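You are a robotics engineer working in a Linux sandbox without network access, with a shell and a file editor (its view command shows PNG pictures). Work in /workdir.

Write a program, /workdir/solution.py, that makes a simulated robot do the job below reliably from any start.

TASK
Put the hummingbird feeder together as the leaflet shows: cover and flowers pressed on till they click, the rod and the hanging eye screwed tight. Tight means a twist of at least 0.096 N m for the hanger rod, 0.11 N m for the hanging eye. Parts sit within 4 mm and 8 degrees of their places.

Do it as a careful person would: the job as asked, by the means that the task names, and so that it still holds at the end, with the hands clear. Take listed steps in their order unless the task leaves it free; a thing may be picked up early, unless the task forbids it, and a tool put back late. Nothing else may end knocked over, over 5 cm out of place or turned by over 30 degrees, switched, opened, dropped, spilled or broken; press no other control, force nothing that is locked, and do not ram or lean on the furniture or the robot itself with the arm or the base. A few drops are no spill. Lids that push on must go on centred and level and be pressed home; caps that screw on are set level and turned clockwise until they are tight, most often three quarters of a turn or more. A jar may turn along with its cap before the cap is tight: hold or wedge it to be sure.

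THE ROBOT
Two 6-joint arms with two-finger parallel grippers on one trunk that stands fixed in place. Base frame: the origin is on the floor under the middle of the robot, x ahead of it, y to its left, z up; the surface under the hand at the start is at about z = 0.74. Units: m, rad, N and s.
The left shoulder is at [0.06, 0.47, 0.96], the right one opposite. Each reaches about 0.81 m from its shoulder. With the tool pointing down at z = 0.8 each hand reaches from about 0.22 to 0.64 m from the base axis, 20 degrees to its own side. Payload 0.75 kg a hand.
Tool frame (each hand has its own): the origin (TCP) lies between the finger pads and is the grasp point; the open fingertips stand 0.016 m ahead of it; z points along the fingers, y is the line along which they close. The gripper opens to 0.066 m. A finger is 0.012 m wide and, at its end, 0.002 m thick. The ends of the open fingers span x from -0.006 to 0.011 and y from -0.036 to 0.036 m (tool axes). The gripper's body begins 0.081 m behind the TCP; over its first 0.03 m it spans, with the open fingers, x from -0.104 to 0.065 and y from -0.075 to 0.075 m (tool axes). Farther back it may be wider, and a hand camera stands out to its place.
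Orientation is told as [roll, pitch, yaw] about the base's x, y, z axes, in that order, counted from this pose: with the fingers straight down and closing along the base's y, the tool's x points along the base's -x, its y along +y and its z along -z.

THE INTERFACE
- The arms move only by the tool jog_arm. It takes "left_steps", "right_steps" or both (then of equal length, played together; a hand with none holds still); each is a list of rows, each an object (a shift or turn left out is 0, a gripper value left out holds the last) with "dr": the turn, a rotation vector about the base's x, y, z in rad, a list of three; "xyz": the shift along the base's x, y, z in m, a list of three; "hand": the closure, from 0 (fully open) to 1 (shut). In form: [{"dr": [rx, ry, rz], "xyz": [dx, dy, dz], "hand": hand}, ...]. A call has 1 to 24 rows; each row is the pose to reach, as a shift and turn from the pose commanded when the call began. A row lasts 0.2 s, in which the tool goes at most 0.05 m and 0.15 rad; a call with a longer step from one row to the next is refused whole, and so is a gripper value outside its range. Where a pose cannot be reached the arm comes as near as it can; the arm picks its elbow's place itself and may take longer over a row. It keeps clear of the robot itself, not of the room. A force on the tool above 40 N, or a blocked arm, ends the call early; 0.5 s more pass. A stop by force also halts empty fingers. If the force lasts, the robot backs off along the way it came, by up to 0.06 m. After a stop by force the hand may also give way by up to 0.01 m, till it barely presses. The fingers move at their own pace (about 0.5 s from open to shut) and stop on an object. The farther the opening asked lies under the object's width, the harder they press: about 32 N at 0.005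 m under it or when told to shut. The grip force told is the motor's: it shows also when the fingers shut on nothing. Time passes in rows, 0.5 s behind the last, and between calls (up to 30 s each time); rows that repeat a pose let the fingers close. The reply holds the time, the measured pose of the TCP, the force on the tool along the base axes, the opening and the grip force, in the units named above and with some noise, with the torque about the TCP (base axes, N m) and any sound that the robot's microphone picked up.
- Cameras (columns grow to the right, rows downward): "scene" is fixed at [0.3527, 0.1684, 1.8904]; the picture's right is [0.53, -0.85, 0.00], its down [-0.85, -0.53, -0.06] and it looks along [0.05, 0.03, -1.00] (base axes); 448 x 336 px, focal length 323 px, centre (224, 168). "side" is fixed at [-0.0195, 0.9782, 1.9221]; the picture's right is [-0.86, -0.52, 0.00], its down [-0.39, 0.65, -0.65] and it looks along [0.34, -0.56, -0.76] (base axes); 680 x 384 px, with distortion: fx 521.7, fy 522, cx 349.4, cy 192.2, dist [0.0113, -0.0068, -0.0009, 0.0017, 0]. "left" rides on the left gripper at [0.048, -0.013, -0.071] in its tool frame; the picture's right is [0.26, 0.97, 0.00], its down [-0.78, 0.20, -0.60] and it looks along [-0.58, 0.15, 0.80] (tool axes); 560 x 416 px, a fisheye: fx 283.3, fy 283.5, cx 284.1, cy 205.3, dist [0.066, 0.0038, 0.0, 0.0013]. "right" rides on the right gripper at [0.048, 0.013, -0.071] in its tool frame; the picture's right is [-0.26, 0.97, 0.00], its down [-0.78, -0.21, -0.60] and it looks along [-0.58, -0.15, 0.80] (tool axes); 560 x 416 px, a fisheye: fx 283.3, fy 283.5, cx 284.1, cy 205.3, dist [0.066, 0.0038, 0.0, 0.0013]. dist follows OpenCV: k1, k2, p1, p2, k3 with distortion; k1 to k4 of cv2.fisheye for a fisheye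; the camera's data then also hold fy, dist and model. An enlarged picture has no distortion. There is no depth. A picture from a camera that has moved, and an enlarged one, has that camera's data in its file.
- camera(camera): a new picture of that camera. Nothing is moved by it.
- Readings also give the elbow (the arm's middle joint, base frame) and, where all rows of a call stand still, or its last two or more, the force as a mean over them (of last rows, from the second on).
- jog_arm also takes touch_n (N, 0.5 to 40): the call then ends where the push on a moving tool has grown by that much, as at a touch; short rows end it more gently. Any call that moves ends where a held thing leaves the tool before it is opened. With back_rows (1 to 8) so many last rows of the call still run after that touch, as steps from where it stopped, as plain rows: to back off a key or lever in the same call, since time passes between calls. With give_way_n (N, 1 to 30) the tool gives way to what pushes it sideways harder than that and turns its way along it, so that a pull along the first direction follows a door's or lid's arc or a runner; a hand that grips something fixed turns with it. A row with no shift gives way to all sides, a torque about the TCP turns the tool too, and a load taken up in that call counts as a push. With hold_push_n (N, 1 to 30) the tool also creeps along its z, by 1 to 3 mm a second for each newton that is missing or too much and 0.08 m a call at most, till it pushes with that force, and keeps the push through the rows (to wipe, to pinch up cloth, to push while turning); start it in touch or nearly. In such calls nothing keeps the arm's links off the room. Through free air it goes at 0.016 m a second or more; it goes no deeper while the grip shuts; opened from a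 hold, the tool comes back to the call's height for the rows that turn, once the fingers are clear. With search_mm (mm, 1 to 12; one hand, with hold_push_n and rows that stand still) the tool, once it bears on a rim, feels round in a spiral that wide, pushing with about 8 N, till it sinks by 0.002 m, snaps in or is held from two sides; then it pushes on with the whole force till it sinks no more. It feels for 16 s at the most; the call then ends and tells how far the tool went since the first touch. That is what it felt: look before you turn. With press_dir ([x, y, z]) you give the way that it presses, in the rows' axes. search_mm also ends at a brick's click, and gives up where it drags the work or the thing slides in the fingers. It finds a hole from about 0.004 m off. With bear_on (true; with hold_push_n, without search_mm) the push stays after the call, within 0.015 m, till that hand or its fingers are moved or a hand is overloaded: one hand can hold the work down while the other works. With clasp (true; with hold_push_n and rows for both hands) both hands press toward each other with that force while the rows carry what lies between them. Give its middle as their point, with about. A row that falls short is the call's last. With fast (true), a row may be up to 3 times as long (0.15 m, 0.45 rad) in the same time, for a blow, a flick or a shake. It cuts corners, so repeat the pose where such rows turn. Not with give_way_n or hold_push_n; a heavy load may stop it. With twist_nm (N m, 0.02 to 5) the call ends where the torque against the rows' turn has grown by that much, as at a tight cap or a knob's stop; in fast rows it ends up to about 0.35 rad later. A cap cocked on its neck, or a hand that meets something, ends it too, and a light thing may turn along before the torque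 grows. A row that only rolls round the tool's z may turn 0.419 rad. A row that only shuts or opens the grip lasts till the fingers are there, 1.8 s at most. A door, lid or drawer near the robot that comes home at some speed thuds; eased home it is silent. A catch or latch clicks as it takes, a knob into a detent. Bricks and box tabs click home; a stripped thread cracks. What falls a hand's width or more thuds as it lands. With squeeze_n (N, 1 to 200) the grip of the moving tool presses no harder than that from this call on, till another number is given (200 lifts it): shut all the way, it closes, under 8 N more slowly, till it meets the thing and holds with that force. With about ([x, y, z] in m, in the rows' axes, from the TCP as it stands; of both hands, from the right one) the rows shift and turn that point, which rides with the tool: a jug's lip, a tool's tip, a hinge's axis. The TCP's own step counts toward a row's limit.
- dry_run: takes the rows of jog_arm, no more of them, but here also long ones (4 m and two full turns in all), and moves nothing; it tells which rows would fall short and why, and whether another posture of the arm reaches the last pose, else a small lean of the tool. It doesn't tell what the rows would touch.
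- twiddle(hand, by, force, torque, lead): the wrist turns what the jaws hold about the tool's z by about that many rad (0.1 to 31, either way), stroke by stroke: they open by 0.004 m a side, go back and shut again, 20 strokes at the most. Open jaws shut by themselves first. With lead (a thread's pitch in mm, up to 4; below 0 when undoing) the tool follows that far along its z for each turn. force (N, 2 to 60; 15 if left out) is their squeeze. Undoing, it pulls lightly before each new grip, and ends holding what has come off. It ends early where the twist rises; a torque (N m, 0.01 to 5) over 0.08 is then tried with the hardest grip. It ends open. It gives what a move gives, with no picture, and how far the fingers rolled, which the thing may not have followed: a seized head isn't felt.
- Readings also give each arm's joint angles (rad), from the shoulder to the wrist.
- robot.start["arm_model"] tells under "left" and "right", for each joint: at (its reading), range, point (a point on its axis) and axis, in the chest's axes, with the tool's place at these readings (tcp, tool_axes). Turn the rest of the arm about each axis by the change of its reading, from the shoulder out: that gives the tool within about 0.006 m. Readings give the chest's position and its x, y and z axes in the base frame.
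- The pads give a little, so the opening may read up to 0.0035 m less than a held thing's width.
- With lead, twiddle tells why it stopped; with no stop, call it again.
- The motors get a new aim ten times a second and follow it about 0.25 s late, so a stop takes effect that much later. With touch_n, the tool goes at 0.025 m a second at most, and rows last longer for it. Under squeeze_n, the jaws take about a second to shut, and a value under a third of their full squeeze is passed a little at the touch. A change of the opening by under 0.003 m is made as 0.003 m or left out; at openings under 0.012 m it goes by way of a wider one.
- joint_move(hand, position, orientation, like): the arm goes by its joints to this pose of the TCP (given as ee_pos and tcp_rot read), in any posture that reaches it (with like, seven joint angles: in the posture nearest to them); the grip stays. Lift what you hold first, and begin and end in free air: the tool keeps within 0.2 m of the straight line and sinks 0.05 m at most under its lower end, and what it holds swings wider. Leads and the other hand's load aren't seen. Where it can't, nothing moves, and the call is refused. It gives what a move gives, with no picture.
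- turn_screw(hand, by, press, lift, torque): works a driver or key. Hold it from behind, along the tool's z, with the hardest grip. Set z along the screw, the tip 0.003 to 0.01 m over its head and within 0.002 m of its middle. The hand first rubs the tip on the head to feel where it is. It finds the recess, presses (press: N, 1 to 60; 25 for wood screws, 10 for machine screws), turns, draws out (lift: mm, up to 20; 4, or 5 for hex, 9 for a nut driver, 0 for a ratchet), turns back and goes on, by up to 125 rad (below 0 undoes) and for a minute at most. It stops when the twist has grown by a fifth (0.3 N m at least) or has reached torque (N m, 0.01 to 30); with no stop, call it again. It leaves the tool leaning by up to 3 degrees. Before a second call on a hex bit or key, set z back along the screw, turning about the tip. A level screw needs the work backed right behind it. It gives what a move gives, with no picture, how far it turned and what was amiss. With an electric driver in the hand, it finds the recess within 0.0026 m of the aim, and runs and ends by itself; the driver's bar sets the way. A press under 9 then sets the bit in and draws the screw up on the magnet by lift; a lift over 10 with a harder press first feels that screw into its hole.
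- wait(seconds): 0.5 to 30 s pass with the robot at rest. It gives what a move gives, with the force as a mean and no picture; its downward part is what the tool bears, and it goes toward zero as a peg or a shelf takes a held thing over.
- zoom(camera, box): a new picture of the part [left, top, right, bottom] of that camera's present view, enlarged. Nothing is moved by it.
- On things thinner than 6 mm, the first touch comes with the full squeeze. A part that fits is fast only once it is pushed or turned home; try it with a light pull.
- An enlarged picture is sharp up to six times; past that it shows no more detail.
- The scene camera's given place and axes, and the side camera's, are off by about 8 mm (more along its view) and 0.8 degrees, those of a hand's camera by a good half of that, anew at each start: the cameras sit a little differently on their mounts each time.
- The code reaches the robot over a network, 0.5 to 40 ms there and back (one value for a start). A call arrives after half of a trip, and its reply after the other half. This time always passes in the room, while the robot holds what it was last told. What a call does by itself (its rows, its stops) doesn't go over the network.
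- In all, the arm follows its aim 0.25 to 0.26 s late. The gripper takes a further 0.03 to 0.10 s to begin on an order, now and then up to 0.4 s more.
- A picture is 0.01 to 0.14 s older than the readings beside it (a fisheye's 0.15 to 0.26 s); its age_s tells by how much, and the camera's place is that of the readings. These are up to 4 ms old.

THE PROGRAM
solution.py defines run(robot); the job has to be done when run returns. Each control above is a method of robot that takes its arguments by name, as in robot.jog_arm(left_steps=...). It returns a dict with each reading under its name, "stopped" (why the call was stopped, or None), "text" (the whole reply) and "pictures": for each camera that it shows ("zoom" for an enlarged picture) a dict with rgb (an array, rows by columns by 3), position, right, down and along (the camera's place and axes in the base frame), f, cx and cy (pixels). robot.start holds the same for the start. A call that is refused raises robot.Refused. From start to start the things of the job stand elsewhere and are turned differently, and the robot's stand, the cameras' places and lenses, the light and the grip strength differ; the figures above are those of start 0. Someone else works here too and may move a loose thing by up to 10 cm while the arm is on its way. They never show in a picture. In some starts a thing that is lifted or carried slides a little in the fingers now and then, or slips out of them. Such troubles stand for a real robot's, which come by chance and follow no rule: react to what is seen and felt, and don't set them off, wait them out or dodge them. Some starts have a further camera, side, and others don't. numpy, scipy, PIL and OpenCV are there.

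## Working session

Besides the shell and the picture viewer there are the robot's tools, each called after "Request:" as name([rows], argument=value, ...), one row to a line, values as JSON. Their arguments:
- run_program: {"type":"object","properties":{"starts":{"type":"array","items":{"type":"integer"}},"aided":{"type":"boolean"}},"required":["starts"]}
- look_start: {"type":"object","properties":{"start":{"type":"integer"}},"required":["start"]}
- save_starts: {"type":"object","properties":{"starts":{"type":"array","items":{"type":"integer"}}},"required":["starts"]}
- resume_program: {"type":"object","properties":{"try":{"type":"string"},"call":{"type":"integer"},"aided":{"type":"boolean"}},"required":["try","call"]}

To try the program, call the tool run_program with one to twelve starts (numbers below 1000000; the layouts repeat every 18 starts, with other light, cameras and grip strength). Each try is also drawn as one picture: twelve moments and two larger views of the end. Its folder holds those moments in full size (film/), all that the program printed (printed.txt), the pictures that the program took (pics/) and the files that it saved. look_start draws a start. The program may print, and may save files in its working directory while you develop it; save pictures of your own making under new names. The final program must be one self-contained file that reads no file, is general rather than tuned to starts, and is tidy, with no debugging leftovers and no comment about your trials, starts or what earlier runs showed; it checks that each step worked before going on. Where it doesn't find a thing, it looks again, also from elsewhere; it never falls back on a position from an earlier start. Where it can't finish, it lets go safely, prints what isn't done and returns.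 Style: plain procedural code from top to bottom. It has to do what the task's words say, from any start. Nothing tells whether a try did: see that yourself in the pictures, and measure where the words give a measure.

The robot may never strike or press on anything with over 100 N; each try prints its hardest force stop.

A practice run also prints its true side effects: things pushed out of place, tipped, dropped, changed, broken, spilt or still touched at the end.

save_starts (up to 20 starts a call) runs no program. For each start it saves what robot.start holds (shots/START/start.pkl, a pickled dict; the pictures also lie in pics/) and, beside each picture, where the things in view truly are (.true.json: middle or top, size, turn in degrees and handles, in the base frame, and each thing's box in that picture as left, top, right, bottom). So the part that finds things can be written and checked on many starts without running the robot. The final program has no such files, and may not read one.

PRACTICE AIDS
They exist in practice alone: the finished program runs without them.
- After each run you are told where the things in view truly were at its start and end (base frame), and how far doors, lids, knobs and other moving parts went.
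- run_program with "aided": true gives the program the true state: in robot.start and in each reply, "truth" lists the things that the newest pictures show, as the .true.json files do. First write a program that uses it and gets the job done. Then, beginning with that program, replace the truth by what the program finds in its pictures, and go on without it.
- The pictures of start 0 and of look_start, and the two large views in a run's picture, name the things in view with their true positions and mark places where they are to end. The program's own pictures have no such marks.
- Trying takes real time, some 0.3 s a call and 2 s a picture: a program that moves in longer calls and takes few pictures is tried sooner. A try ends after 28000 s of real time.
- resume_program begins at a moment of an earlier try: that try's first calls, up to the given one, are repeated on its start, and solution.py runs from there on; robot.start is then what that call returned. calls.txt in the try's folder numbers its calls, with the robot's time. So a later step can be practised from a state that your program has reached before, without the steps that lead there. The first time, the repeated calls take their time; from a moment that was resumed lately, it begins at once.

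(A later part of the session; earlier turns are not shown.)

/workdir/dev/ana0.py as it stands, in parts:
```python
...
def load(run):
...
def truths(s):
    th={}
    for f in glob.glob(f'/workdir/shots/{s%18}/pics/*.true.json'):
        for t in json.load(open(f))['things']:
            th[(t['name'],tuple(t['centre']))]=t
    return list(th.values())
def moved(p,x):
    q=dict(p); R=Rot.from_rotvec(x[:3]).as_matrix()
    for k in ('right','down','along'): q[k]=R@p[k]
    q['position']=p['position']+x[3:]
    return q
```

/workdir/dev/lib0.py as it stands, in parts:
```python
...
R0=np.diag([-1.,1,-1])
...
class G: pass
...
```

```bash
cd /workdir; cat > dev/vis0.py <<'E'
import numpy as np, cv2
from scipy.spatial.transform import Rotation as Rot
def frame(R=None,p=(0,0,0)):
    T=np.eye(4); T[:3,3]=p
    if R is not None: T[:3,:3]=R
    return T
def rot(v): return Rot.from_rotvec(v).as_matrix()
def unit(v): return v/np.maximum(np.linalg.norm(v,axis=-1,keepdims=True),1e-12)
def apply(T,P): return P@T[:3,:3].T+T[:3,3]
def camT(pic):
    M=np.array([pic['right'],pic['down'],pic['along']]).T
    return frame(Rot.from_matrix(M).as_matrix(),pic['position'])
def to_px(pic,X):
    if pic.get('model')=='fisheye':
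        r=np.hypot(X[:,0],X[:,1]); th=np.arctan2(r,X[:,2]); k=pic['dist']; t2=th*th
        d=th*(1+t2*(k[0]+t2*(k[1]+t2*(k[2]+t2*k[3]))))/np.maximum(r,1e-12)
    else: d=1/np.maximum(X[:,2],1e-6)
    return np.c_[pic['cx']+pic['f']*X[:,0]*d,pic['cy']+pic.get('fy',pic['f'])*X[:,1]*d]-OFF
OFF=0.5
def to_ray(pic,uv):
    uv=np.atleast_2d(uv)+OFF
    a=np.c_[(uv[:,0]-pic['cx'])/pic['f'],(uv[:,1]-pic['cy'])/pic.get('fy',pic['f'])]
    if pic.get('model')!='fisheye': return unit(np.c_[a,np.ones(len(a))])
    r=np.linalg.norm(a,axis=1); th=r.copy(); k=pic['dist']
    for _ in range(10):
        t2=th*th; th=r/(1+t2*(k[0]+t2*(k[1]+t2*(k[2]+t2*k[3]))))
    return np.c_[a*(np.sin(th)/np.maximum(r,1e-12))[:,None],np.cos(th)]
def outline(prof,C,step):
    """prof runs with the solid on its left in (r,z). returns phi, index (float along prof), normal"""
    d=np.diff(prof,axis=0); L=np.linalg.norm(d,axis=1); n=np.c_[d[:,1],-d[:,0]]/L[:,None]
    rho=np.hypot(C[0],C[1]); az=np.arctan2(C[1],C[0]); out=[]
    for i in range(1,len(prof)-1):
        if d[i-1,0]*d[i,1]-d[i-1,1]*d[i,0]<=0: continue
        r,z=prof[i]; m=int(np.clip(2*np.pi*r/step,12,240)); ph=np.arange(m)*2*np.pi/m
        v=np.c_[rho*np.cos(ph-az)-r,np.full(m,C[2]-z)]
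        s1=v@n[i-1]; s2=v@n[i]; ok=s1*s2<0
        N=np.abs(s2[ok,None])*n[i-1]+np.abs(s1[ok,None])*n[i]
        out.append(np.c_[ph[ok],np.full(ok.sum(),i),unit(N)])
    for i in range(len(d)):
        if n[i,0]<1e-3: continue
        c=(prof[i,0]-n[i,1]*(C[2]-prof[i,1])/n[i,0])/max(rho,1e-9)
        if abs(c)>=1: continue
        m=int(L[i]/step+.5)
        for s in (1,-1):
            out.append(np.c_[np.full(m,az+s*np.arccos(c)),i+(np.arange(m)+.5)/max(m,1),np.tile(n[i],(m,1))])
    return np.vstack(out) if out else np.zeros((0,4))
def lathe_pts(prof,o):
    k=np.arange(len(prof)); r=np.interp(o[:,1],k,prof[:,0]); z=np.interp(o[:,1],k,prof[:,1]); c,s=np.cos(o[:,0]),np.sin(o[:,0])
    return np.c_[r*c,r*s,z],np.c_[o[:,2]*c,o[:,2]*s,o[:,3]]
def member(rgb,kind):
    im=rgb.astype(np.float32)+6; r,g,b=im[...,0],im[...,1],im[...,2]
    ramp=lambda x,a,c:np.clip((x-a)/(c-a),0,1)
    if kind=='red': return ramp(g/r,.58,.42)*ramp(r,30,50)*ramp(b/g,.45,.6)
    if kind=='yellow': return ramp(b/g,.52,.40)*ramp(g/r,.6,.68)*ramp(r,50,80)
    if kind=='brass': return ramp(b/g,.62,.48)*ramp(g/r,.4,.5)*ramp(r,35,55)
def edges(pic,kind,X,N,reach):
    """X,N in the camera frame; returns found pixel, ok"""
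    uv=to_px(pic,X); dv=unit(to_px(pic,X+1e-5*N)-uv)
    s=np.arange(-reach-3,reach+3.1,.5,dtype=np.float32)
    mx=(uv[:,0,None]+dv[:,0,None]*s).astype(np.float32); my=(uv[:,1,None]+dv[:,1,None]*s).astype(np.float32)
    if kind not in pic: pic[kind]=member(pic['rgb'],kind)
    if 'f32' not in pic: pic['f32']=pic['rgb'].astype(np.float32)
    m=cv2.remap(pic[kind],mx,my,cv2.INTER_LINEAR); c=cv2.remap(pic['f32'],mx,my,cv2.INTER_LINEAR)
    K=len(s)-12
    ins=sum(m[:,j:j+K] for j in range(1,6))/5; out=sum(m[:,j:j+K] for j in range(7,12))/5
    sc=ins-out
    k=(sc-.25*np.abs(s[6:-6])/reach).argmax(1); i=np.arange(len(k))
    w=c[i[:,None],k[:,None]+np.arange(13)]
    cin=w[:,1:3].mean(1); cout=w[:,10:12].mean(1); dc=cin-cout
    dc=dc-.6*dc.mean(1,keepdims=True)
    al=((w[:,2:11]-cout[:,None])*dc[:,None]).sum(2)/np.maximum(((cin-cout)*dc).sum(1),1)[:,None]
    t=s[k+6]+.5*(np.clip(al,0,1).sum(1)-4.5)
    q=uv+dv*t[:,None]; H,W=pic['rgb'].shape[:2]
    ok=(sc[i,k]>.5)&(cout.max(1)>55)&(q[:,0]>4)&(q[:,1]>4)&(q[:,0]<W-5)&(q[:,1]<H-5)&(X[:,2]>.01)
    return q,ok
def match(pic,part,kind,T,reach,px=3):
    """T: part in camera frame"""
    step=px*np.linalg.norm(T[:3,3])/pic['f']; res=[]
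    for j,(A,prof) in enumerate(part):
        B=T@A; o=outline(prof,np.linalg.inv(B)[:3,3],step)
        P,N=lathe_pts(prof,o)
        res.append(np.c_[apply(B,P),N@B[:3,:3].T,np.full(len(o),j),o])
    a=np.vstack(res); q,ok=edges(pic,kind,a[:,:3],a[:,3:6],reach)
    return a,q,ok
def fit(pic,part,kind,T,reaches=(20,12,8,5,3,3,2,2),prior=(.3,.05),free=None):
    x=np.zeros(6); T0=T
    for reach in reaches:
        a,q,ok=match(pic,part,kind,T,reach)
        if ok.sum()<8: return None,0,9
        X,N=a[ok,:3],a[ok,3:6]; D=np.linalg.norm(X,axis=1)
        e=(N*to_ray(pic,q[ok])).sum(1)*pic['f']
        J=np.c_[np.cross(X-T[:3,3],N),N]*(pic['f']/D)[:,None]
        P=np.diag(1/np.repeat(prior,3)**2); dx=np.zeros(6)
        for _ in range(5):
            r=e-J@dx; w=1/(1+(r/(reach/6))**2) if _ else np.ones(len(r))
            w=w/(reach/2)**2
            dx=np.linalg.solve(J.T@(J*w[:,None])+P,J.T@(w*e)-P@x)
        x+=dx; T=frame(rot(dx[:3])@T[:3,:3],T[:3,3]+dx[3:])
    r=e-J@dx
    return T,(np.abs(r)<1).sum()/len(ok),np.median(np.abs(r))
def draw(pic,items,scale=1):
    im=cv2.resize(pic['rgb'],None,fx=scale,fy=scale,interpolation=cv2.INTER_CUBIC)
    for part,kind,T in items:
        a,q,ok=match(pic,part,kind,T,3)
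        for u,k in zip(to_px(pic,a[:,:3]),ok):
            if np.abs(u).max()<5000: cv2.circle(im,tuple(np.round(((u+.5)*scale-.5)*8).astype(int).tolist()),6,(0,255,0) if k else (0,80,255),-1,cv2.LINE_AA,3)
    return im
mm=lambda a:np.array(a,float)/1000
def cover(g):
    P=[(frame(),mm([(0,g['z0']),(g['R'],g['z0']),(g['R'],g['h']-g['ch']),(g['R']-g['cr'],g['h']),(0,g['h'])]))]
    for k in range(5):
        a=k*2*np.pi/5
        P.append((frame(None,mm([g['Rh']*np.cos(a),g['Rh']*np.sin(a),0])),mm([(12,g['h']),(g['rh'],g['h']),(g['rh'],g['h']-g['t']),(12,g['h']-g['t'])])))
    P.append((frame(),mm([(g['hub'],g['h']),(g['hub'],g['H']-1),(g['hub']-1,g['H']),(0,g['H'])])))
    return P
def flower(g):
    P=[(frame(),mm([(0,0),(g['rs']-.5,0),(g['rs'],1),(g['rs'],g['hs'])])),(frame(),mm([(0,g['hs']),(g['rb'],g['hs']),(g['rb'],g['hb']),(0,g['hb'])]))]
    for k in range(5):
        a=k*2*np.pi/5
        P.append((frame(None,mm([g['Rp']*np.cos(a),g['Rp']*np.sin(a),0])),mm([(0,g['H']-g['t']),(g['rp'],g['H']-g['t']),(g['rp'],g['H']),(0,g['H'])])))
    return P
def moat(g):
    return [(frame(),mm([(0,0),(g['R']-g['c0'],0),(g['R'],g['c0']),(g['R'],g['H']-g['c']),(g['R']-g['c'],g['H']),(0,g['H'])]))]
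GC=dict(z0=0,R=66,h=11,ch=2.5,cr=2.5,Rh=43,rh=8,t=3,hub=14,H=27)
GF=dict(rs=7.7,hs=8,rb=10.5,hb=17,Rp=7,rp=7,t=1.5,H=21)
GM=dict(R=25,H=24,c=1,c0=.5)
E
cat > dev/ana2.py <<'E'
from ana0 import *
from vis0 import *
log,pics=load('../runs/004_start0'); T=truths(0)
P={p['file'].split('/')[-1][:3]:p for p in pics}
out=[]
for n,name,part,kind,k in (('036','cover',cover(GC),'red',0),('056','flower',flower(GF),'yellow',None),('062','flower',flower(GF),'yellow',None),('043','moat',moat(GM),'red',0)):
    p=P[n]; t=[t for t in T if name in t['name']]; t=t[0] if k==0 else min(t,key=lambda t:t['centre'][1])
    best=None
    m=member(p['rgb'],kind)>.5; nn,l,st,c=cv2.connectedComponentsWithStats(m.astype(np.uint8)); c=c[1+st[1:,4].argmax()]
    for yaw in np.arange(0,72,12):
        W=frame(rot([0,0,np.radians(yaw)]),[*t['centre'][:2],t['foot_top_z'][0]])
        A=np.linalg.inv(camT(p))@W
        mid=apply(A,np.array([0,0,.013])); A[:3,3]+=to_ray(p,c)[0]*np.linalg.norm(mid)-mid
        r=fit(p,part,kind,A,reaches=(40,30,20,12,8,5,3,3),prior=(.03,.005))
        if best is None or r[1]>best[1]: best=r
    print(n,best[1:],(camT(p)@best[0])[:3,2:].T)
    out.append(draw(p,[(part,kind,best[0])]))
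cv2.imwrite('../pics/m.png',np.vstack([np.hstack(out[:2]),np.hstack(out[2:])])[:,:,::-1])
E
cd dev; python3 ana2.py
```

```text
036 (np.float64(0.4364754098360656), np.float64(0.29753076780076426)) [[ 0.0121 -0.0036  0.9999]
 [ 0.5606  0.0178  0.7402]]
056 (np.float64(0.19558676028084251), np.float64(0.4700495676011929)) [[ 0.0129  0.0039  0.9999]
 [ 0.3611 -0.0614  0.7432]]
062 (np.float64(0.24481737413622903), np.float64(0.5250646108823236)) [[ 0.0393  0.0166  0.9991]
 [ 0.3593 -0.0598  0.7478]]
043 (np.float64(0.5780346820809249), np.float64(0.42476307443125183)) [[ 0.0896  0.0027  0.996 ]
 [ 0.6888 -0.1801  0.7351]]
```

View /workdir/pics/m.png

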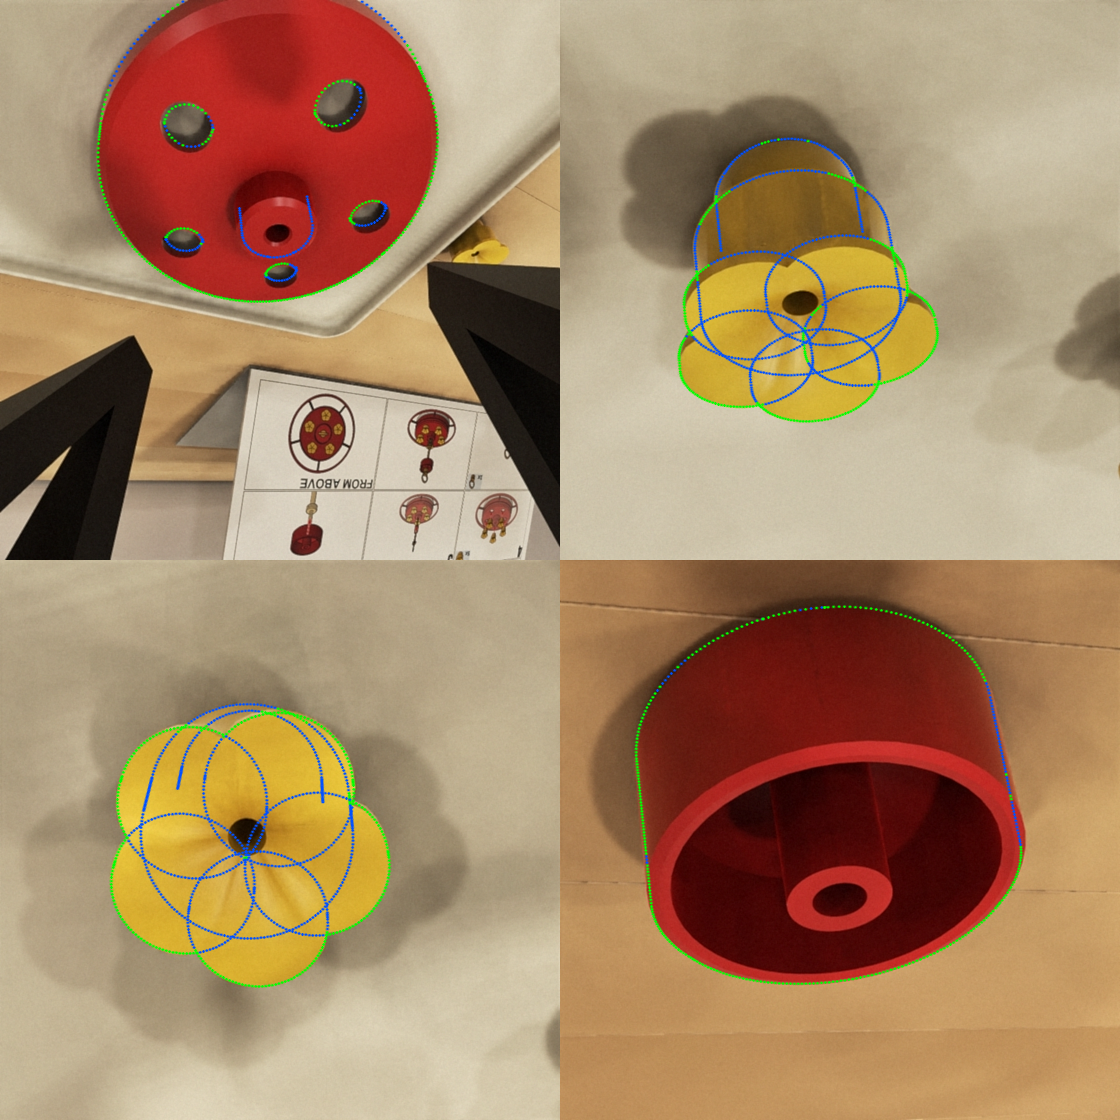

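```bash
cd /workdir/dev; python3 - <<'E'
s=open('vis0.py').read()
a=s.index('def edges('); b=s.index('def match(')
s=s[:a]+'''def edges(pic,kind,X,N,reach):
    """X,N in the camera frame; returns found pixel, ok"""
    uv=to_px(pic,X); dv=unit(to_px(pic,X+1e-5*N)-uv)
    s=np.arange(-reach-3,reach+3.1,.5,dtype=np.float32)
    mx=(uv[:,0,None]+dv[:,0,None]*s).astype(np.float32); my=(uv[:,1,None]+dv[:,1,None]*s).astype(np.float32)
    if 'f32' not in pic: pic['f32']=cv2.GaussianBlur(pic['rgb'].astype(np.float32),(0,0),.6)
    if kind not in pic: pic[kind]=member(pic['f32'],kind)
    m=cv2.remap(pic[kind],mx,my,cv2.INTER_LINEAR); c=cv2.remap(pic['f32'],mx,my,cv2.INTER_LINEAR)
    K=len(s)-12
    win=lambda a,i,j:sum(a[:,n:n+K] for n in range(i,j))/(j-i)
    f=np.log(c+12)@np.float32({'red':(1,-1,0),'yellow':(0,1,-1),'brass':(.5,.5,-1)}[kind])
    out=win(m,9,13); step=win(f,2,6)-win(f,7,11)
    if reach>3: sc=win(m,1,6)-win(m,7,12); good=sc>.5; sc=sc-.25*np.abs(s[6:-6])/reach
    else:
        peak=np.ones_like(step,bool); peak[:,1:]&=step[:,1:]>=step[:,:-1]; peak[:,:-1]&=step[:,:-1]>=step[:,1:]; peak[:,[0,-1]]=False
        good=peak&(step>.12)&(out<.3); sc=good*(1+np.minimum(step,.4)-.1*np.abs(s[6:-6]))
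    k=sc.argmax(1); i=np.arange(len(k))
    w=c[i[:,None],k[:,None]+np.arange(13)]
    cin=w[:,1:3].mean(1); cout=w[:,10:12].mean(1); dc=cin-cout
    dc=dc-.6*dc.mean(1,keepdims=True)
    al=((w[:,2:11]-cout[:,None])*dc[:,None]).sum(2)/np.maximum(((cin-cout)*dc).sum(1),1)[:,None]
    t=s[k+6]+.5*(np.clip(al,0,1).sum(1)-4.5)
    q=uv+dv*t[:,None]; H,W=pic['rgb'].shape[:2]
    ok=good[i,k]&(cout.max(1)>50)&(q[:,0]>4)&(q[:,1]>4)&(q[:,0]<W-5)&(q[:,1]<H-5)&(X[:,2]>.01)
    return q,ok
'''+s[b:]
s+='''
def fitcam(pic,items,C,reaches=(20,12,8,5,3,3,2,2),prior=(.1,.02)):
    """items: part, kind, world pose; C camera pose"""
    x=np.zeros(6)
    for reach in reaches:
        Ci=np.linalg.inv(C); Js=[];es=[];tot=0
        for part,kind,W in items:
            a,q,ok=match(pic,part,kind,Ci@W,reach); tot+=len(ok)
            X,N=a[ok,:3],a[ok,3:6]; D=np.linalg.norm(X,axis=1)
            es.append((N*to_ray(pic,q[ok])).sum(1)*pic['f']); Js.append(np.c_[np.cross(X-[0,0,.09],N),N]*(pic['f']/D)[:,None])
        e=np.concatenate(es); J=np.vstack(Js)
        if len(e)<20: return C,0,9
        P=np.diag(1/np.repeat(prior,3)**2); dx=np.zeros(6)
        for _ in range(5):
            r=e-J@dx; w=1/(1+(r/(reach/5))**2) if _ else np.ones(len(r))
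            w=w/(reach)**2
            dx=np.linalg.solve(J.T@(J*w[:,None])+P,J.T@(w*e)-P@x)
        x+=dx; R=rot(dx[:3]); C=C@np.linalg.inv(frame(R,dx[3:]+[0,0,.09]-R@[0,0,.09]))
    r=e-J@dx
    return C,(np.abs(r)<.7).sum(),np.median(np.abs(r))
'''
open('vis0.py','w').write(s)
E
cat > ana3.py <<'E'
from ana0 import *
from vis0 import *
import scipy.sparse as sp
run=sys.argv[1]; s=int(run.split('start')[1])
log,pics=load(run); T=truths(s)
try: G=json.load(open('geo.json'))
except: G=dict(cover=GC,flower=GF,moat=GM)
MK=dict(cover=(cover,'red'),flower=(flower,'yellow'),moat=(moat,'red'))
objs=[]
for t in T:
    n=t['name'].split()[-1]
    if n in MK: objs.append([n,frame(rot([0,0,np.radians(t['yaw']+float(sys.argv[2]))]),[*t['centre'][:2],t['foot_top_z'][0]])])
items=lambda:[(MK[n][0](G[n]),MK[n][1],W) for n,W in objs]
def coarse(p):
    C=camT(p); best=None
    mem={k:cv2.GaussianBlur(member(p['rgb'],k),(0,0),3) for k in ('red','yellow')}
    pts={'red':[],'yellow':[]}
    for n,W in objs:
        if n=='flower': pts['yellow'].append(apply(W,np.array([[0,0,.016]])))
        if n=='cover': a=np.arange(10)*.628; pts['red'].append(apply(W,np.c_[.06*np.cos(a),.06*np.sin(a),0*a+.01]))
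    uv={k:to_px(p,apply(np.linalg.inv(C),np.vstack(v))) for k,v in pts.items()}
    g=np.mgrid[-30:31:2,-30:31:2].reshape(2,-1).T; sc=0
    for k,u in uv.items():
        q=(u[None]+g[:,None]).astype(np.float32); sc=sc+cv2.remap(mem[k],q[...,0],q[...,1],cv2.INTER_LINEAR).sum(1)*(1 if k=='yellow' else .4)
    d=g[(sc-.002*np.abs(g).sum(1)).argmax()]
    return C@frame(rot([d[1]/p['f'],-d[0]/p['f'],0]))
for p in pics:
    p['C'],p['n'],p['m']=fitcam(p,items(),coarse(p),(14,10,8,6,5,4,3,3,2))
print([(int(p['n']),round(p['m'],2)) for p in pics])
free=[(n,k) for n in G for k in G[n] if (n,k) not in (('cover','z0'),('flower','rs'),('flower','hs'),('flower','hb'),('cover','hub'),('cover','H'),('moat','c0'))] if len(sys.argv)>3 else []
for it in range(6):
    use=[p for p in pics if p['n']>100 and p['m']<.4]
    npar=6*len(use)+4*len(objs)+len(free); H=np.zeros((npar,npar)); b=np.zeros(npar); allr=[]
    for i,p in enumerate(use):
        Ci=np.linalg.inv(p['C'])
        for j,(n,W) in enumerate(objs):
            part=MK[n][0](G[n]); a,q,ok=match(p,part,MK[n][1],Ci@W,2); a=a[ok]
            if len(a)<3: continue
            X=apply(p['C'],a[:,:3]); N=a[:,3:6]@p['C'][:3,:3].T; k=p['f']/np.linalg.norm(a[:,:3],axis=1)
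            e=(a[:,3:6]*to_ray(p,q[ok])).sum(1)*p['f']; allr.append(e)
            cols=list(range(6*i,6*i+6))+list(range(6*len(use)+4*j,6*len(use)+4*j+4))
            J=[-np.cross(X-p['C'][:3,3],N),-N,N,np.cross(X-W[:3,3],N)[:,2:]]
            for m,(n2,key) in enumerate(free):
                if n2!=n: continue
                g=dict(G[n]); g[key]+=.01; p2=MK[n][0](g); X2=np.zeros_like(X)
                for u,(A,prof) in enumerate(p2):
                    sel=a[:,6]==u; X2[sel]=apply(W@A,lathe_pts(prof,a[sel,7:])[0])
                J.append((((X2-X)*N).sum(1)/1e-5)[:,None]); cols.append(6*len(use)+4*len(objs)+m)
            J=np.hstack(J)*k[:,None]; w=1/(1+(e/.4)**2)
            H[np.ix_(cols,cols)]+=J.T@(J*w[:,None]); b[cols]+=J.T@(w*e)
    D=np.r_[np.full(6*len(use),1.),np.tile([1e5,1e5,1e12,10],len(objs)),np.full(len(free),1e6)]
    if it==0: P0=[W[:3,3].copy() for n,W in objs]
    for j,(n,W) in enumerate(objs):
        c=6*len(use)+4*j; H[c,c]+=1e7; H[c+1,c+1]+=1e7; b[c:c+2]-=1e7*(W[:2,3]-P0[j][:2])
    dx=np.linalg.solve(H+np.diag(D),b)
    for i,p in enumerate(use):
        p['C']=frame(rot(dx[6*i:6*i+3])@p['C'][:3,:3],p['C'][:3,3]+dx[6*i+3:6*i+6])
    for j,o in enumerate(objs):
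        d=dx[6*len(use)+4*j:][:4]; o[1]=frame(rot([0,0,d[3]])@o[1][:3,:3],o[1][:3,3]+d[:3])
    for m,(n,key) in enumerate(free): G[n][key]+=1000*dx[6*len(use)+4*len(objs)+m]
    print(it,len(use),np.median(np.abs(np.concatenate(allr))))
    if it%2==1:
        for p in pics: p['C'],p['n'],p['m']=fitcam(p,items(),p['C'] if p['m']<.4 else coarse(p),(14,10,8,6,5,4,3,3,2) if p['m']>=.4 else (3,2))
print({n:{k:round(v,2) for k,v in g.items()} for n,g in G.items()})
for (n,W),p0 in zip(objs,P0): print(n,(W[:3,3]-p0)*1000,np.degrees(np.arctan2(W[1,0],W[0,0])))
if free: json.dump(G,open('geo.json','w'))
pickle.dump([dict(C=p['C'],C0=camT(p),n=p['n'],m=p['m'],cam=p['cam'],read=p['read']) for p in pics],open(f'poses{s}.pkl','wb'))
out=[draw(p,[(a,k,np.linalg.inv(p['C'])@W) for a,k,W in items()]) for p in pics[3::18]]
cv2.imwrite('../pics/m.png',np.vstack([np.hstack(out[:2]),np.hstack(out[2:])])[:,:,::-1])
E
time python3 ana3.py ../runs/005_start0 90 free
```

```text
[(154, np.float64(0.48)), (199, np.float64(0.36)), (150, np.float64(0.42)), (167, np.float64(0.57)), (183, np.float64(0.45)), (161, np.float64(0.37)), (211, np.float64(0.44)), (170, np.float64(0.6)), (189, np.float64(0.29)), (180, np.float64(0.4)), (158, np.float64(0.38)), (203, np.float64(0.52)), (183, np.float64(0.5)), (176, np.float64(0.29)), (135, np.float64(0.43)), (212, np.float64(0.41)), (163, np.float64(0.43)), (190, np.float64(0.34)), (181, np.float64(0.44)), (184, np.float64(0.5)), (215, np.float64(0.45)), (181, np.float64(0.53)), (170, np.float64(0.6)), (201, np.float64(0.58)), (203, np.float64(0.49)), (167, np.float64(0.33)), (196, np.float64(0.35)), (187, np.float64(0.48)), (177, np.float64(0.48)), (158, np.float64(0.23)), (161, np.float64(0.46)), (176, np.float64(0.44)), (186, np.float64(0.43)), (210, np.float64(0.49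)), (199, np.float64(0.36)), (173, np.float64(0.4)), (138, np.float64(0.4)), (185, np.float64(0.38)), (132, np.float64(0.36)), (187, np.float64(0.44)), (158, np.float64(0.33)), (168, np.float64(0.4)), (194, np.float64(0.46)), (106, np.float64(0.34)), (118, np.float64(0.18)), (180, np.float64(0.35)), (198, np.float64(0.47)), (166, np.float64(0.43)), (183, np.float64(0.33)), (190, np.float64(0.49)), (189, np.float64(0.36)), (188, np.float64(0.48)), (112, np.float64(0.35)), (153, np.float64(0.36)), (67, np.float64(0.46)), (197, np.float64(0.48)), (120, np.float64(0.24)), (152, np.float64(0.29)), (137, np.float64(0.41)), (136, np.float64(0.4)), (165, np.float64(0.47)), (196, np.float64(0.48)), (158, np.float64(0.36)), (178, np.float64(0.37)), (149, np.float64(0.42)), (177, np.float64(0.47)), (101, np.float64(0.19)), (152, np.float64(0.13)), (158, np.float64(0.42)), (169, np.float64(0.5)), (149, np.float64(0.38)), (171, np.float64(0.33))]
0 31 0.3293547722466754
1 31 0.29562243467532445
2 42 0.31956906250805395
3 42 0.3115667703916534
4 49 0.3258532142144128
5 49 0.3124374539684013
{'cover': {'z0': 0, 'R': np.float64(65.39), 'h': np.float64(10.31), 'ch': np.float64(3.24), 'cr': np.float64(2.63), 'Rh': np.float64(42.23), 'rh': np.float64(7.63), 't': np.float64(2.85), 'hub': 14, 'H': 27}, 'flower': {'rs': 7.7, 'hs': 8, 'rb': np.float64(10.8), 'hb': 17, 'Rp': np.float64(2.15), 'rp': np.float64(11.38), 't': np.float64(1.08), 'H': np.float64(20.92)}, 'moat': {'R': np.float64(23.59), 'H': np.float64(21.6), 'c': np.float64(1.84), 'c0': 0.5}}
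moat [0.0116 0.0013 0.    ] 116.99999999999666
cover [-0.2764 -0.1181 -0.0001] -4.643297603024048
flower [-0.0228  0.0077  0.    ] 1.0014274423366563
flower [ 0.0612 -0.0005  0.    ] -0.11967072416063369
flower [ 0.0964 -0.0032 -0.    ] 0.07043299481696076
flower [-0.0488 -0.0587  0.    ] -77.87568305822256
flower [0.1789 0.1715 0.    ] 97.56591027813467
real	0m43.310s
user	0m41.275s
sys	0m1.421s
```

View /workdir/pics/m.png

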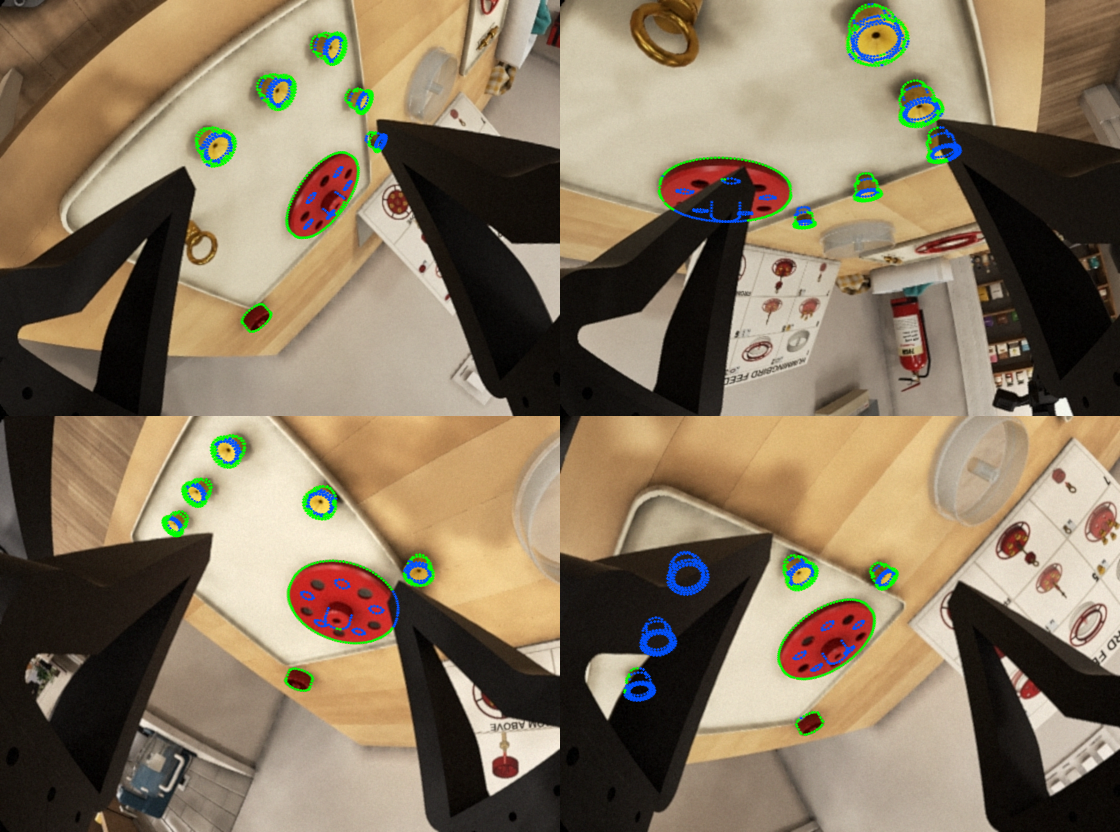

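```bash
cd /workdir/dev; rm geo.json; sed -i 's/^print(\[(int.*$//; s/round(v,2)/float(round(v,2))/' ana3.py; python3 ana3.py ../runs/005_start0 -90 free | tail -9; python3 ana3.py ../runs/005_start18 -90 free | tail -9;  python3 ana3.py ../runs/005_start3 -90 free | tail -9
cat > ana4.py <<'E'
from ana0 import *
from vis0 import *
for s in sys.argv[1:]:
  D=pickle.load(open(f'poses{s}.pkl','rb'))
  for h in ('right','left'):
    for d in [d for d in D if d['cam']==h and d['m']<.3 and d['n']>100][:14]:
        E=d['C']@np.linalg.inv(d['C0']); tcp=np.array(d['read'][h+'_ee_pos'])
        w=np.degrees(Rot.from_matrix(E[:3,:3]).as_rotvec()); Rt=Rot.from_euler('xyz',d['read'][h+'_tcp_rot']).as_matrix()@R0
        print(h[0],d['n'],np.round(w,1),np.round(Rt.T@w,1),np.round(1000*(apply(E,tcp)-tcp),1),np.round(np.delete(d['read'][h+'_joint angles'],2),2))
E
python3 ana4.py 0
```

```text
5 72 0.20974826776821925
{'cover': {'z0': 0.0, 'R': 65.26, 'h': 10.5, 'ch': 3.3, 'cr': 2.88, 'Rh': 43.92, 'rh': 7.75, 't': 1.65, 'hub': 14.0, 'H': 27.0}, 'flower': {'rs': 7.7, 'hs': 8.0, 'rb': 10.61, 'hb': 17.0, 'Rp': 6.04, 'rp': 7.78, 't': 1.58, 'H': 20.81}, 'moat': {'R': 23.59, 'H': 21.15, 'c': 1.73, 'c0': 0.5}}
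moat [-0.0368  0.0029  0.    ] -63.0000000000103
cover [-0.2657 -0.1319 -0.0001] 176.2092957045746
flower [-0.0161 -0.066   0.    ] -179.953262914351
flower [-0.0118 -0.0981  0.    ] 179.98284498628905
flower [ 0.0167 -0.0811  0.    ] -179.9273587948363
flower [ 0.0124  0.0517 -0.    ] 101.18453874168202
flower [0.3013 0.3225 0.    ] -78.87198444024907
5 71 0.21417114831694767
{'cover': {'z0': 0.0, 'R': 65.35, 'h': 10.4, 'ch': 3.26, 'cr': 2.73, 'Rh': 43.92, 'rh': 7.8, 't': 1.51, 'hub': 14.0, 'H': 27.0}, 'flower': {'rs': 7.7, 'hs': 8.0, 'rb': 10.63, 'hb': 17.0, 'Rp': 5.78, 'rp': 7.98, 't': 1.65, 'H': 20.91}, 'moat': {'R': 23.66, 'H': 20.99, 'c': 1.6, 'c0': 0.5}}
moat [-0.0577  0.0217  0.    ] -62.99999999999564
cover [-0.1899 -0.0747 -0.0002] 176.22041453887488
flower [-0.0214 -0.0657  0.0001] 179.9823516935464
flower [-0.0537 -0.124  -0.    ] 179.8838979420823
flower [-0.0545 -0.108   0.    ] -179.97825675788457
flower [0.0571 0.0306 0.0001] 101.41253726463405
flower [0.3201 0.3201 0.0001] -78.50536088250958
5 71 0.21777811082223625
{'cover': {'z0': 0.0, 'R': 65.41, 'h': 10.5, 'ch': 2.98, 'cr': 2.56, 'Rh': 43.95, 'rh': 7.88, 't': 1.45, 'hub': 14.0, 'H': 27.0}, 'flower': {'rs': 7.7, 'hs': 8.0, 'rb': 10.68, 'hb': 17.0, 'Rp': 5.68, 'rp': 8.11, 't': 1.67, 'H': 20.77}, 'moat': {'R': 23.75, 'H': 20.95, 'c': 0.94, 'c0': 0.5}}
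moat [ 0.3181 -0.3247  0.0001] 81.99999999999622
cover [-0.2582 -0.1152 -0.0001] -132.55689889723058
flower [0.0366 0.222  0.    ] -172.58275835008425
flower [ 0.2102 -0.2242 -0.    ] -172.68228209167762
flower [0.3155 0.3336 0.    ] -172.74054887004908
flower [-0.1828  0.1924  0.0001] -127.59984237023605
flower [-0.4395 -0.084  -0.0001] -59.848698827199726
r 273 [-0.2  0.1  1.6] [-0.6 -0.6 -1.3] [0.7 5.7 0.7] [ 1.17  0.49  1.65 -0.87  0.86  0.78]
r 296 [ 0.  -0.4  1.9] [-0.3 -0.9 -1.6] [ 2.9  3.6 -0.4] [ 1.13  0.77  0.97 -0.42  1.34  0.6 ]
r 303 [ 0.2 -0.3  1.7] [-0.6 -0.5 -1.5] [3.3 3.6 0.4] [ 1.11  0.54  1.4  -0.35  1.11  0.99]
r 330 [-0.   0.2  1.2] [-0.3  0.9 -0.8] [-0.2  1.3 -0. ] [ 1.07  0.26  2.12 -1.32  0.12  2.57]
r 314 [ 0.4 -0.5  1.5] [ 0.6  0.  -1.5] [-1.8  6.3 -0.8] [ 0.78  0.79  0.74  0.02  1.64 -1.44]
r 279 [ 0.3 -1.   1.5] [ 0.6 -0.5 -1.6] [ 1.7  6.3 -0.3] [ 0.8   0.79  1.06  0.15  1.2  -0.44]
r 271 [ 0.  -1.7  0.7] [ 0.7  0.5 -1.6] [-0.8  4.8  0.4] [ 0.44  0.63  1.46  0.76  1.06 -1.96]
r 292 [-0.2  0.2  1.8] [-0.6 -0.8 -1.6] [-1.7  6.3 -0.9] [ 1.23  0.28  1.85 -0.78  0.73  0.13]
r 361 [ 0.4 -0.8  1.3] [-0.3 -0.3 -1.5] [ 3.8  1.2 -0.9] [0.78 0.67 1.1  0.31 1.23 0.93]
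r 354 [ 0.4 -0.5  1.4] [ 0.6 -0.1 -1.4] [-1.2  6.7 -0.8] [ 0.85  0.79  0.87  0.05  1.51 -1.1 ]
r 313 [ 0.3 -0.   1.7] [-0.8 -0.2 -1.6] [3.8 1.2 0.2] [ 1.16  0.79  0.87 -0.32  1.51  1.31]
r 359 [-0.  -1.5  1.1] [ 0.3 -0.8 -1.7] [3.7 3.3 0.4] [0.84 0.41 1.71 0.42 0.58 0.03]
r 324 [-0.  -1.5  1. ] [-0.  -0.8 -1.6] [ 4.5  1.9 -0.6] [0.78 0.24 1.96 0.61 0.52 0.19]
r 254 [ 0.3 -1.3  1. ] [ 0.4 -0.6 -1.5] [ 3.4  4.  -0.5] [ 0.62  0.6   1.38  0.5   1.   -0.37]
l 202 [-2.5  1.8  4.2] [ 0.5 -1.5 -5. ] [-2.8 -2.7  3.5] [ 0.53  0.18  2.01  0.32  0.61 -1.03]
l 267 [-2.7  1.6  2.8] [-0.6 -3.  -2.9] [-8.7  0.7  0.7] [ 0.57  1.    0.65  0.07  1.46 -1.67]
l 237 [-2.   1.9  3.8] [ 1.5  0.7 -4.4] [ 6.1 -3.8  3. ] [0.75 0.59 1.46 0.07 0.83 0.52]
l 360 [-2.3  1.7  3.6] [ 1.2 -2.1 -3.9] [ 0.2 -6.   7.5] [ 0.54  0.39  1.61  0.46  1.01 -0.78]
l 277 [-2.3  1.7  3.3] [ 2.1 -1.1 -3.7] [ 3.2 -6.   7.3] [ 0.46  0.44  1.44  0.43  1.1  -0.3 ]
l 284 [-2.   1.9  3.7] [ 2.3  0.3 -4. ] [-4.1 -2.6 -3.9] [ 1.12  0.55  1.45 -0.45  1.1   0.11]
l 265 [-2.7  1.2  4. ] [-1.5 -2.1 -4.2] [ 1.  -0.9  7.8] [ 0.21  0.37  1.97  1.05  0.75 -2.01]
l 170 [-2.3  2.   3.8] [ 1.7 -0.4 -4.6] [10.3 -1.   9. ] [ 0.39  0.24  1.97  0.74  0.71 -0.16]
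l 202 [-2.   2.   3.4] [ 0.6  2.5 -3.6] [ 7.9 -0.1  1.1] [ 0.75  0.57  1.31 -0.    1.18  1.26]
l 378 [-2.3  2.2  3.3] [ 0.5 -2.6 -3.7] [-8.4  2.3 -1.3] [ 0.93  0.59  1.28 -0.17  1.16 -1.31]
l 314 [-2.6  1.3  3.8] [-0.3 -2.5 -4.1] [ 1.5 -2.9  8.9] [ 0.28  0.31  1.9   0.83  0.82 -1.45]
l 300 [-2.7  2.2  3.8] [ 1.  -0.6 -5. ] [-5.   2.7 -5.3] [ 1.01  0.3   1.82 -0.64  0.61 -0.48]
l 301 [-2.6  1.9  3. ] [-0.2 -2.7 -3.5] [-6.8  0.1  2.4] [ 0.61  0.72  1.1   0.17  1.16 -1.53]
l 313 [-2.6  1.6  3.8] [ 0.  -1.9 -4.5] [-0.6 -3.2  5.9] [ 0.48  0.36  1.82  0.57  0.65 -1.25]
```

```bash
cd /workdir/dev; cat > kin.py <<'E'
from ana0 import *
from vis0 import *
J6=[0,1,3,4,5,6]
def chain(model,q):
    """link frames (motion from the start posture) and joint axes/points in the base frame"""
    T=frame(None,[0,0,.96]); Ts=[T]; ax=[];pt=[]
    for j in J6:
        a=unit(np.array(model['axis'][j])); p=np.array(model['point'][j])
        ax.append(T[:3,:3]@a); pt.append(apply(T,p))
        R=rot(a*(q[j]-model['at'][j])); T=T@frame(R,p-R@p); Ts.append(T)
    tool=T@frame(np.array(model['tool_axes']).T,model['tcp'])
    return np.array(ax),np.array(pt),Ts,tool
def data(s,h):
    model=pickle.load(open(f'../runs/005_start{s}/log.pkl','rb'))[0][2]['arm_model'][h]
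    out=[]
    for d in pickle.load(open(f'poses{s}.pkl','rb')):
        if d['cam']!=h or d['m']>.3 or d['n']<150: continue
        q=d['read'][h+'_joint angles']; ax,pt,Ts,tool=chain(model,q)
        tcp=np.array(d['read'][h+'_ee_pos']); E=d['C']@np.linalg.inv(d['C0'])
        out.append(dict(ax=ax,pt=pt,Ts=Ts,tool=tool,tcp=tcp,q=np.array(q)[J6],y=np.r_[Rot.from_matrix(E[:3,:3]).as_rotvec(),apply(E,tcp)-tcp],F=d['read'][h+'_force'],E=E))
    return out
def tw(a,p,tcp): return np.r_[a,np.cross(a,tcp-p)]
def cols(d,kinds):
    c=[];tcp=d['tcp']
    if 'joint' in kinds: c+=[tw(a,p,tcp) for a,p in zip(d['ax'],d['pt'])]
    if 'cam' in kinds: c+=[tw(a,tcp,tcp) for a in d['tool'][:3,:3].T]+[np.r_[0,0,0,a] for a in d['tool'][:3,:3].T]
    if 'camt' in kinds: c+=[np.r_[0,0,0,a] for a in d['tool'][:3,:3].T]
    if 'base' in kinds: c+=[tw(a,d['pt'][1],tcp) for a in np.eye(3)]+[np.r_[0,0,0,a] for a in np.eye(3)]
    if 'geo' in kinds:
        for T,p in zip(d['Ts'][1:6],d['pt'][:5]): c+=[tw(a,p,tcp) for a in T[:3,:3].T]+[np.r_[0,0,0,a] for a in T[:3,:3].T]
    if 'sag' in kinds:
        for j in range(1,5):
            for p in ([d['pt'][4],tcp] if j<3 else [tcp]):
                c.append(tw(d['ax'][j],d['pt'][j],tcp)*(np.cross(p-d['pt'][j],[0,0,-1])@d['ax'][j]))
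    if 'gain' in kinds: c+=[tw(a,p,tcp)*q for a,p,q in zip(d['ax'],d['pt'],d['q'])]
    if 'sin' in kinds: c+=[tw(a,p,tcp)*f(q) for a,p,q in zip(d['ax'],d['pt'],d['q']) for f in (np.sin,np.cos)]
    return np.array(c).T
if __name__=='__main__':
  w=np.r_[[1/.002]*3,[1/.0004]*3]
  for s in (0,18,3):
    for h in ('right','left'):
        D=data(s,h); print(s,h,len(D),'fk',np.abs([d['tool'][:3,3]-d['tcp'] for d in D]).max(0))
        for kinds in (['cam'],['joint','cam'],['joint','cam','base'],['joint','cam','sag'],['joint','cam','base','sag'],['joint','cam','base','geo'],['joint','cam','base','geo','sag'],['joint','cam','base','sin']):
            A=np.vstack([cols(d,kinds)*w[:,None] for d in D]); y=np.concatenate([d['y']*w for d in D])
            x=np.linalg.solve(A.T@A+np.eye(A.shape[1])*10,A.T@y); r=((y-A@x).reshape(-1,6)/w)
            print('  ',np.round(np.degrees(r[:,:3].std(0)),2),np.round(1000*r[:,3:].std(0),2),kinds)
E
python3 kin.py
```

```text
0 right 36 fk [0.0007 0.0005 0.0008]
   [0.38 0.43 0.3 ] [1.4  0.88 0.63] ['cam']
   [0.12 0.17 0.16] [0.3  0.4  0.38] ['joint', 'cam']
   [0.12 0.16 0.15] [0.3  0.39 0.37] ['joint', 'cam', 'base']
   [0.12 0.16 0.16] [0.33 0.37 0.37] ['joint', 'cam', 'sag']
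   [0.12 0.15 0.15] [0.31 0.38 0.37] ['joint', 'cam', 'base', 'sag']
   [0.12 0.16 0.15] [0.3  0.37 0.35] ['joint', 'cam', 'base', 'geo']
   [0.12 0.15 0.15] [0.3  0.37 0.36] ['joint', 'cam', 'base', 'geo', 'sag']
   [0.12 0.14 0.12] [0.3  0.35 0.36] ['joint', 'cam', 'base', 'sin']
0 left 35 fk [0.0006 0.0007 0.0009]
   [0.91 1.26 0.79] [2.16 2.06 2.74] ['cam']
   [0.17 0.17 0.14] [0.51 0.59 0.55] ['joint', 'cam']
   [0.11 0.14 0.09] [0.41 0.45 0.45] ['joint', 'cam', 'base']
   [0.15 0.2  0.11] [0.45 0.55 0.52] ['joint', 'cam', 'sag']
   [0.11 0.14 0.09] [0.41 0.46 0.4 ] ['joint', 'cam', 'base', 'sag']
   [0.11 0.14 0.08] [0.33 0.4  0.36] ['joint', 'cam', 'base', 'geo']
   [0.11 0.13 0.08] [0.33 0.4  0.36] ['joint', 'cam', 'base', 'geo', 'sag']
   [0.11 0.14 0.08] [0.38 0.42 0.4 ] ['joint', 'cam', 'base', 'sin']
18 right 36 fk [0.0007 0.0008 0.0009]
   [0.37 0.47 0.31] [1.4  0.88 0.69] ['cam']
   [0.1  0.11 0.16] [0.32 0.35 0.4 ] ['joint', 'cam']
   [0.1  0.1  0.15] [0.32 0.28 0.39] ['joint', 'cam', 'base']
   [0.1  0.1  0.15] [0.34 0.31 0.38] ['joint', 'cam', 'sag']
   [0.1  0.1  0.15] [0.31 0.28 0.39] ['joint', 'cam', 'base', 'sag']
   [0.1  0.11 0.15] [0.3  0.29 0.36] ['joint', 'cam', 'base', 'geo']
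   [0.1  0.1  0.15] [0.3  0.27 0.35] ['joint', 'cam', 'base', 'geo', 'sag']
   [0.1  0.1  0.11] [0.3  0.27 0.38] ['joint', 'cam', 'base', 'sin']
18 left 35 fk [0.0007 0.0005 0.0008]
   [0.97 1.14 0.74] [1.84 1.93 2.34] ['cam']
   [0.16 0.16 0.15] [0.51 0.55 0.68] ['joint', 'cam']
   [0.14 0.15 0.13] [0.45 0.41 0.48] ['joint', 'cam', 'base']
   [0.15 0.17 0.13] [0.48 0.51 0.66] ['joint', 'cam', 'sag']
   [0.13 0.15 0.13] [0.44 0.43 0.44] ['joint', 'cam', 'base', 'sag']
   [0.14 0.14 0.13] [0.39 0.36 0.38] ['joint', 'cam', 'base', 'geo']
   [0.12 0.14 0.13] [0.39 0.38 0.36] ['joint', 'cam', 'base', 'geo', 'sag']
   [0.12 0.15 0.13] [0.41 0.42 0.44] ['joint', 'cam', 'base', 'sin']
3 right 36 fk [0.0007 0.001  0.001 ]
   [0.69 0.7  0.56] [2.38 1.95 1.12] ['cam']
   [0.24 0.21 0.2 ] [0.65 0.69 0.61] ['joint', 'cam']
   [0.14 0.12 0.16] [0.38 0.45 0.48] ['joint', 'cam', 'base']
   [0.28 0.14 0.2 ] [0.46 0.54 0.54] ['joint', 'cam', 'sag']
   [0.14 0.13 0.17] [0.38 0.44 0.46] ['joint', 'cam', 'base', 'sag']
   [0.14 0.12 0.16] [0.36 0.44 0.43] ['joint', 'cam', 'base', 'geo']
   [0.13 0.12 0.16] [0.35 0.44 0.43] ['joint', 'cam', 'base', 'geo', 'sag']
   [0.14 0.11 0.13] [0.38 0.42 0.46] ['joint', 'cam', 'base', 'sin']
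3 left 31 fk [0.0006 0.0006 0.0009]
   [1.42 0.89 0.77] [2.81 3.72 2.44] ['cam']
   [0.38 0.22 0.18] [0.84 0.91 0.74] ['joint', 'cam']
   [0.16 0.17 0.15] [0.68 0.44 0.51] ['joint', 'cam', 'base']
   [0.38 0.21 0.2 ] [0.7  0.88 0.75] ['joint', 'cam', 'sag']
   [0.15 0.17 0.15] [0.64 0.44 0.49] ['joint', 'cam', 'base', 'sag']
   [0.17 0.16 0.14] [0.61 0.43 0.43] ['joint', 'cam', 'base', 'geo']
   [0.15 0.16 0.14] [0.57 0.4  0.45] ['joint', 'cam', 'base', 'geo', 'sag']
   [0.16 0.18 0.14] [0.58 0.44 0.4 ] ['joint', 'cam', 'base', 'sin']
```

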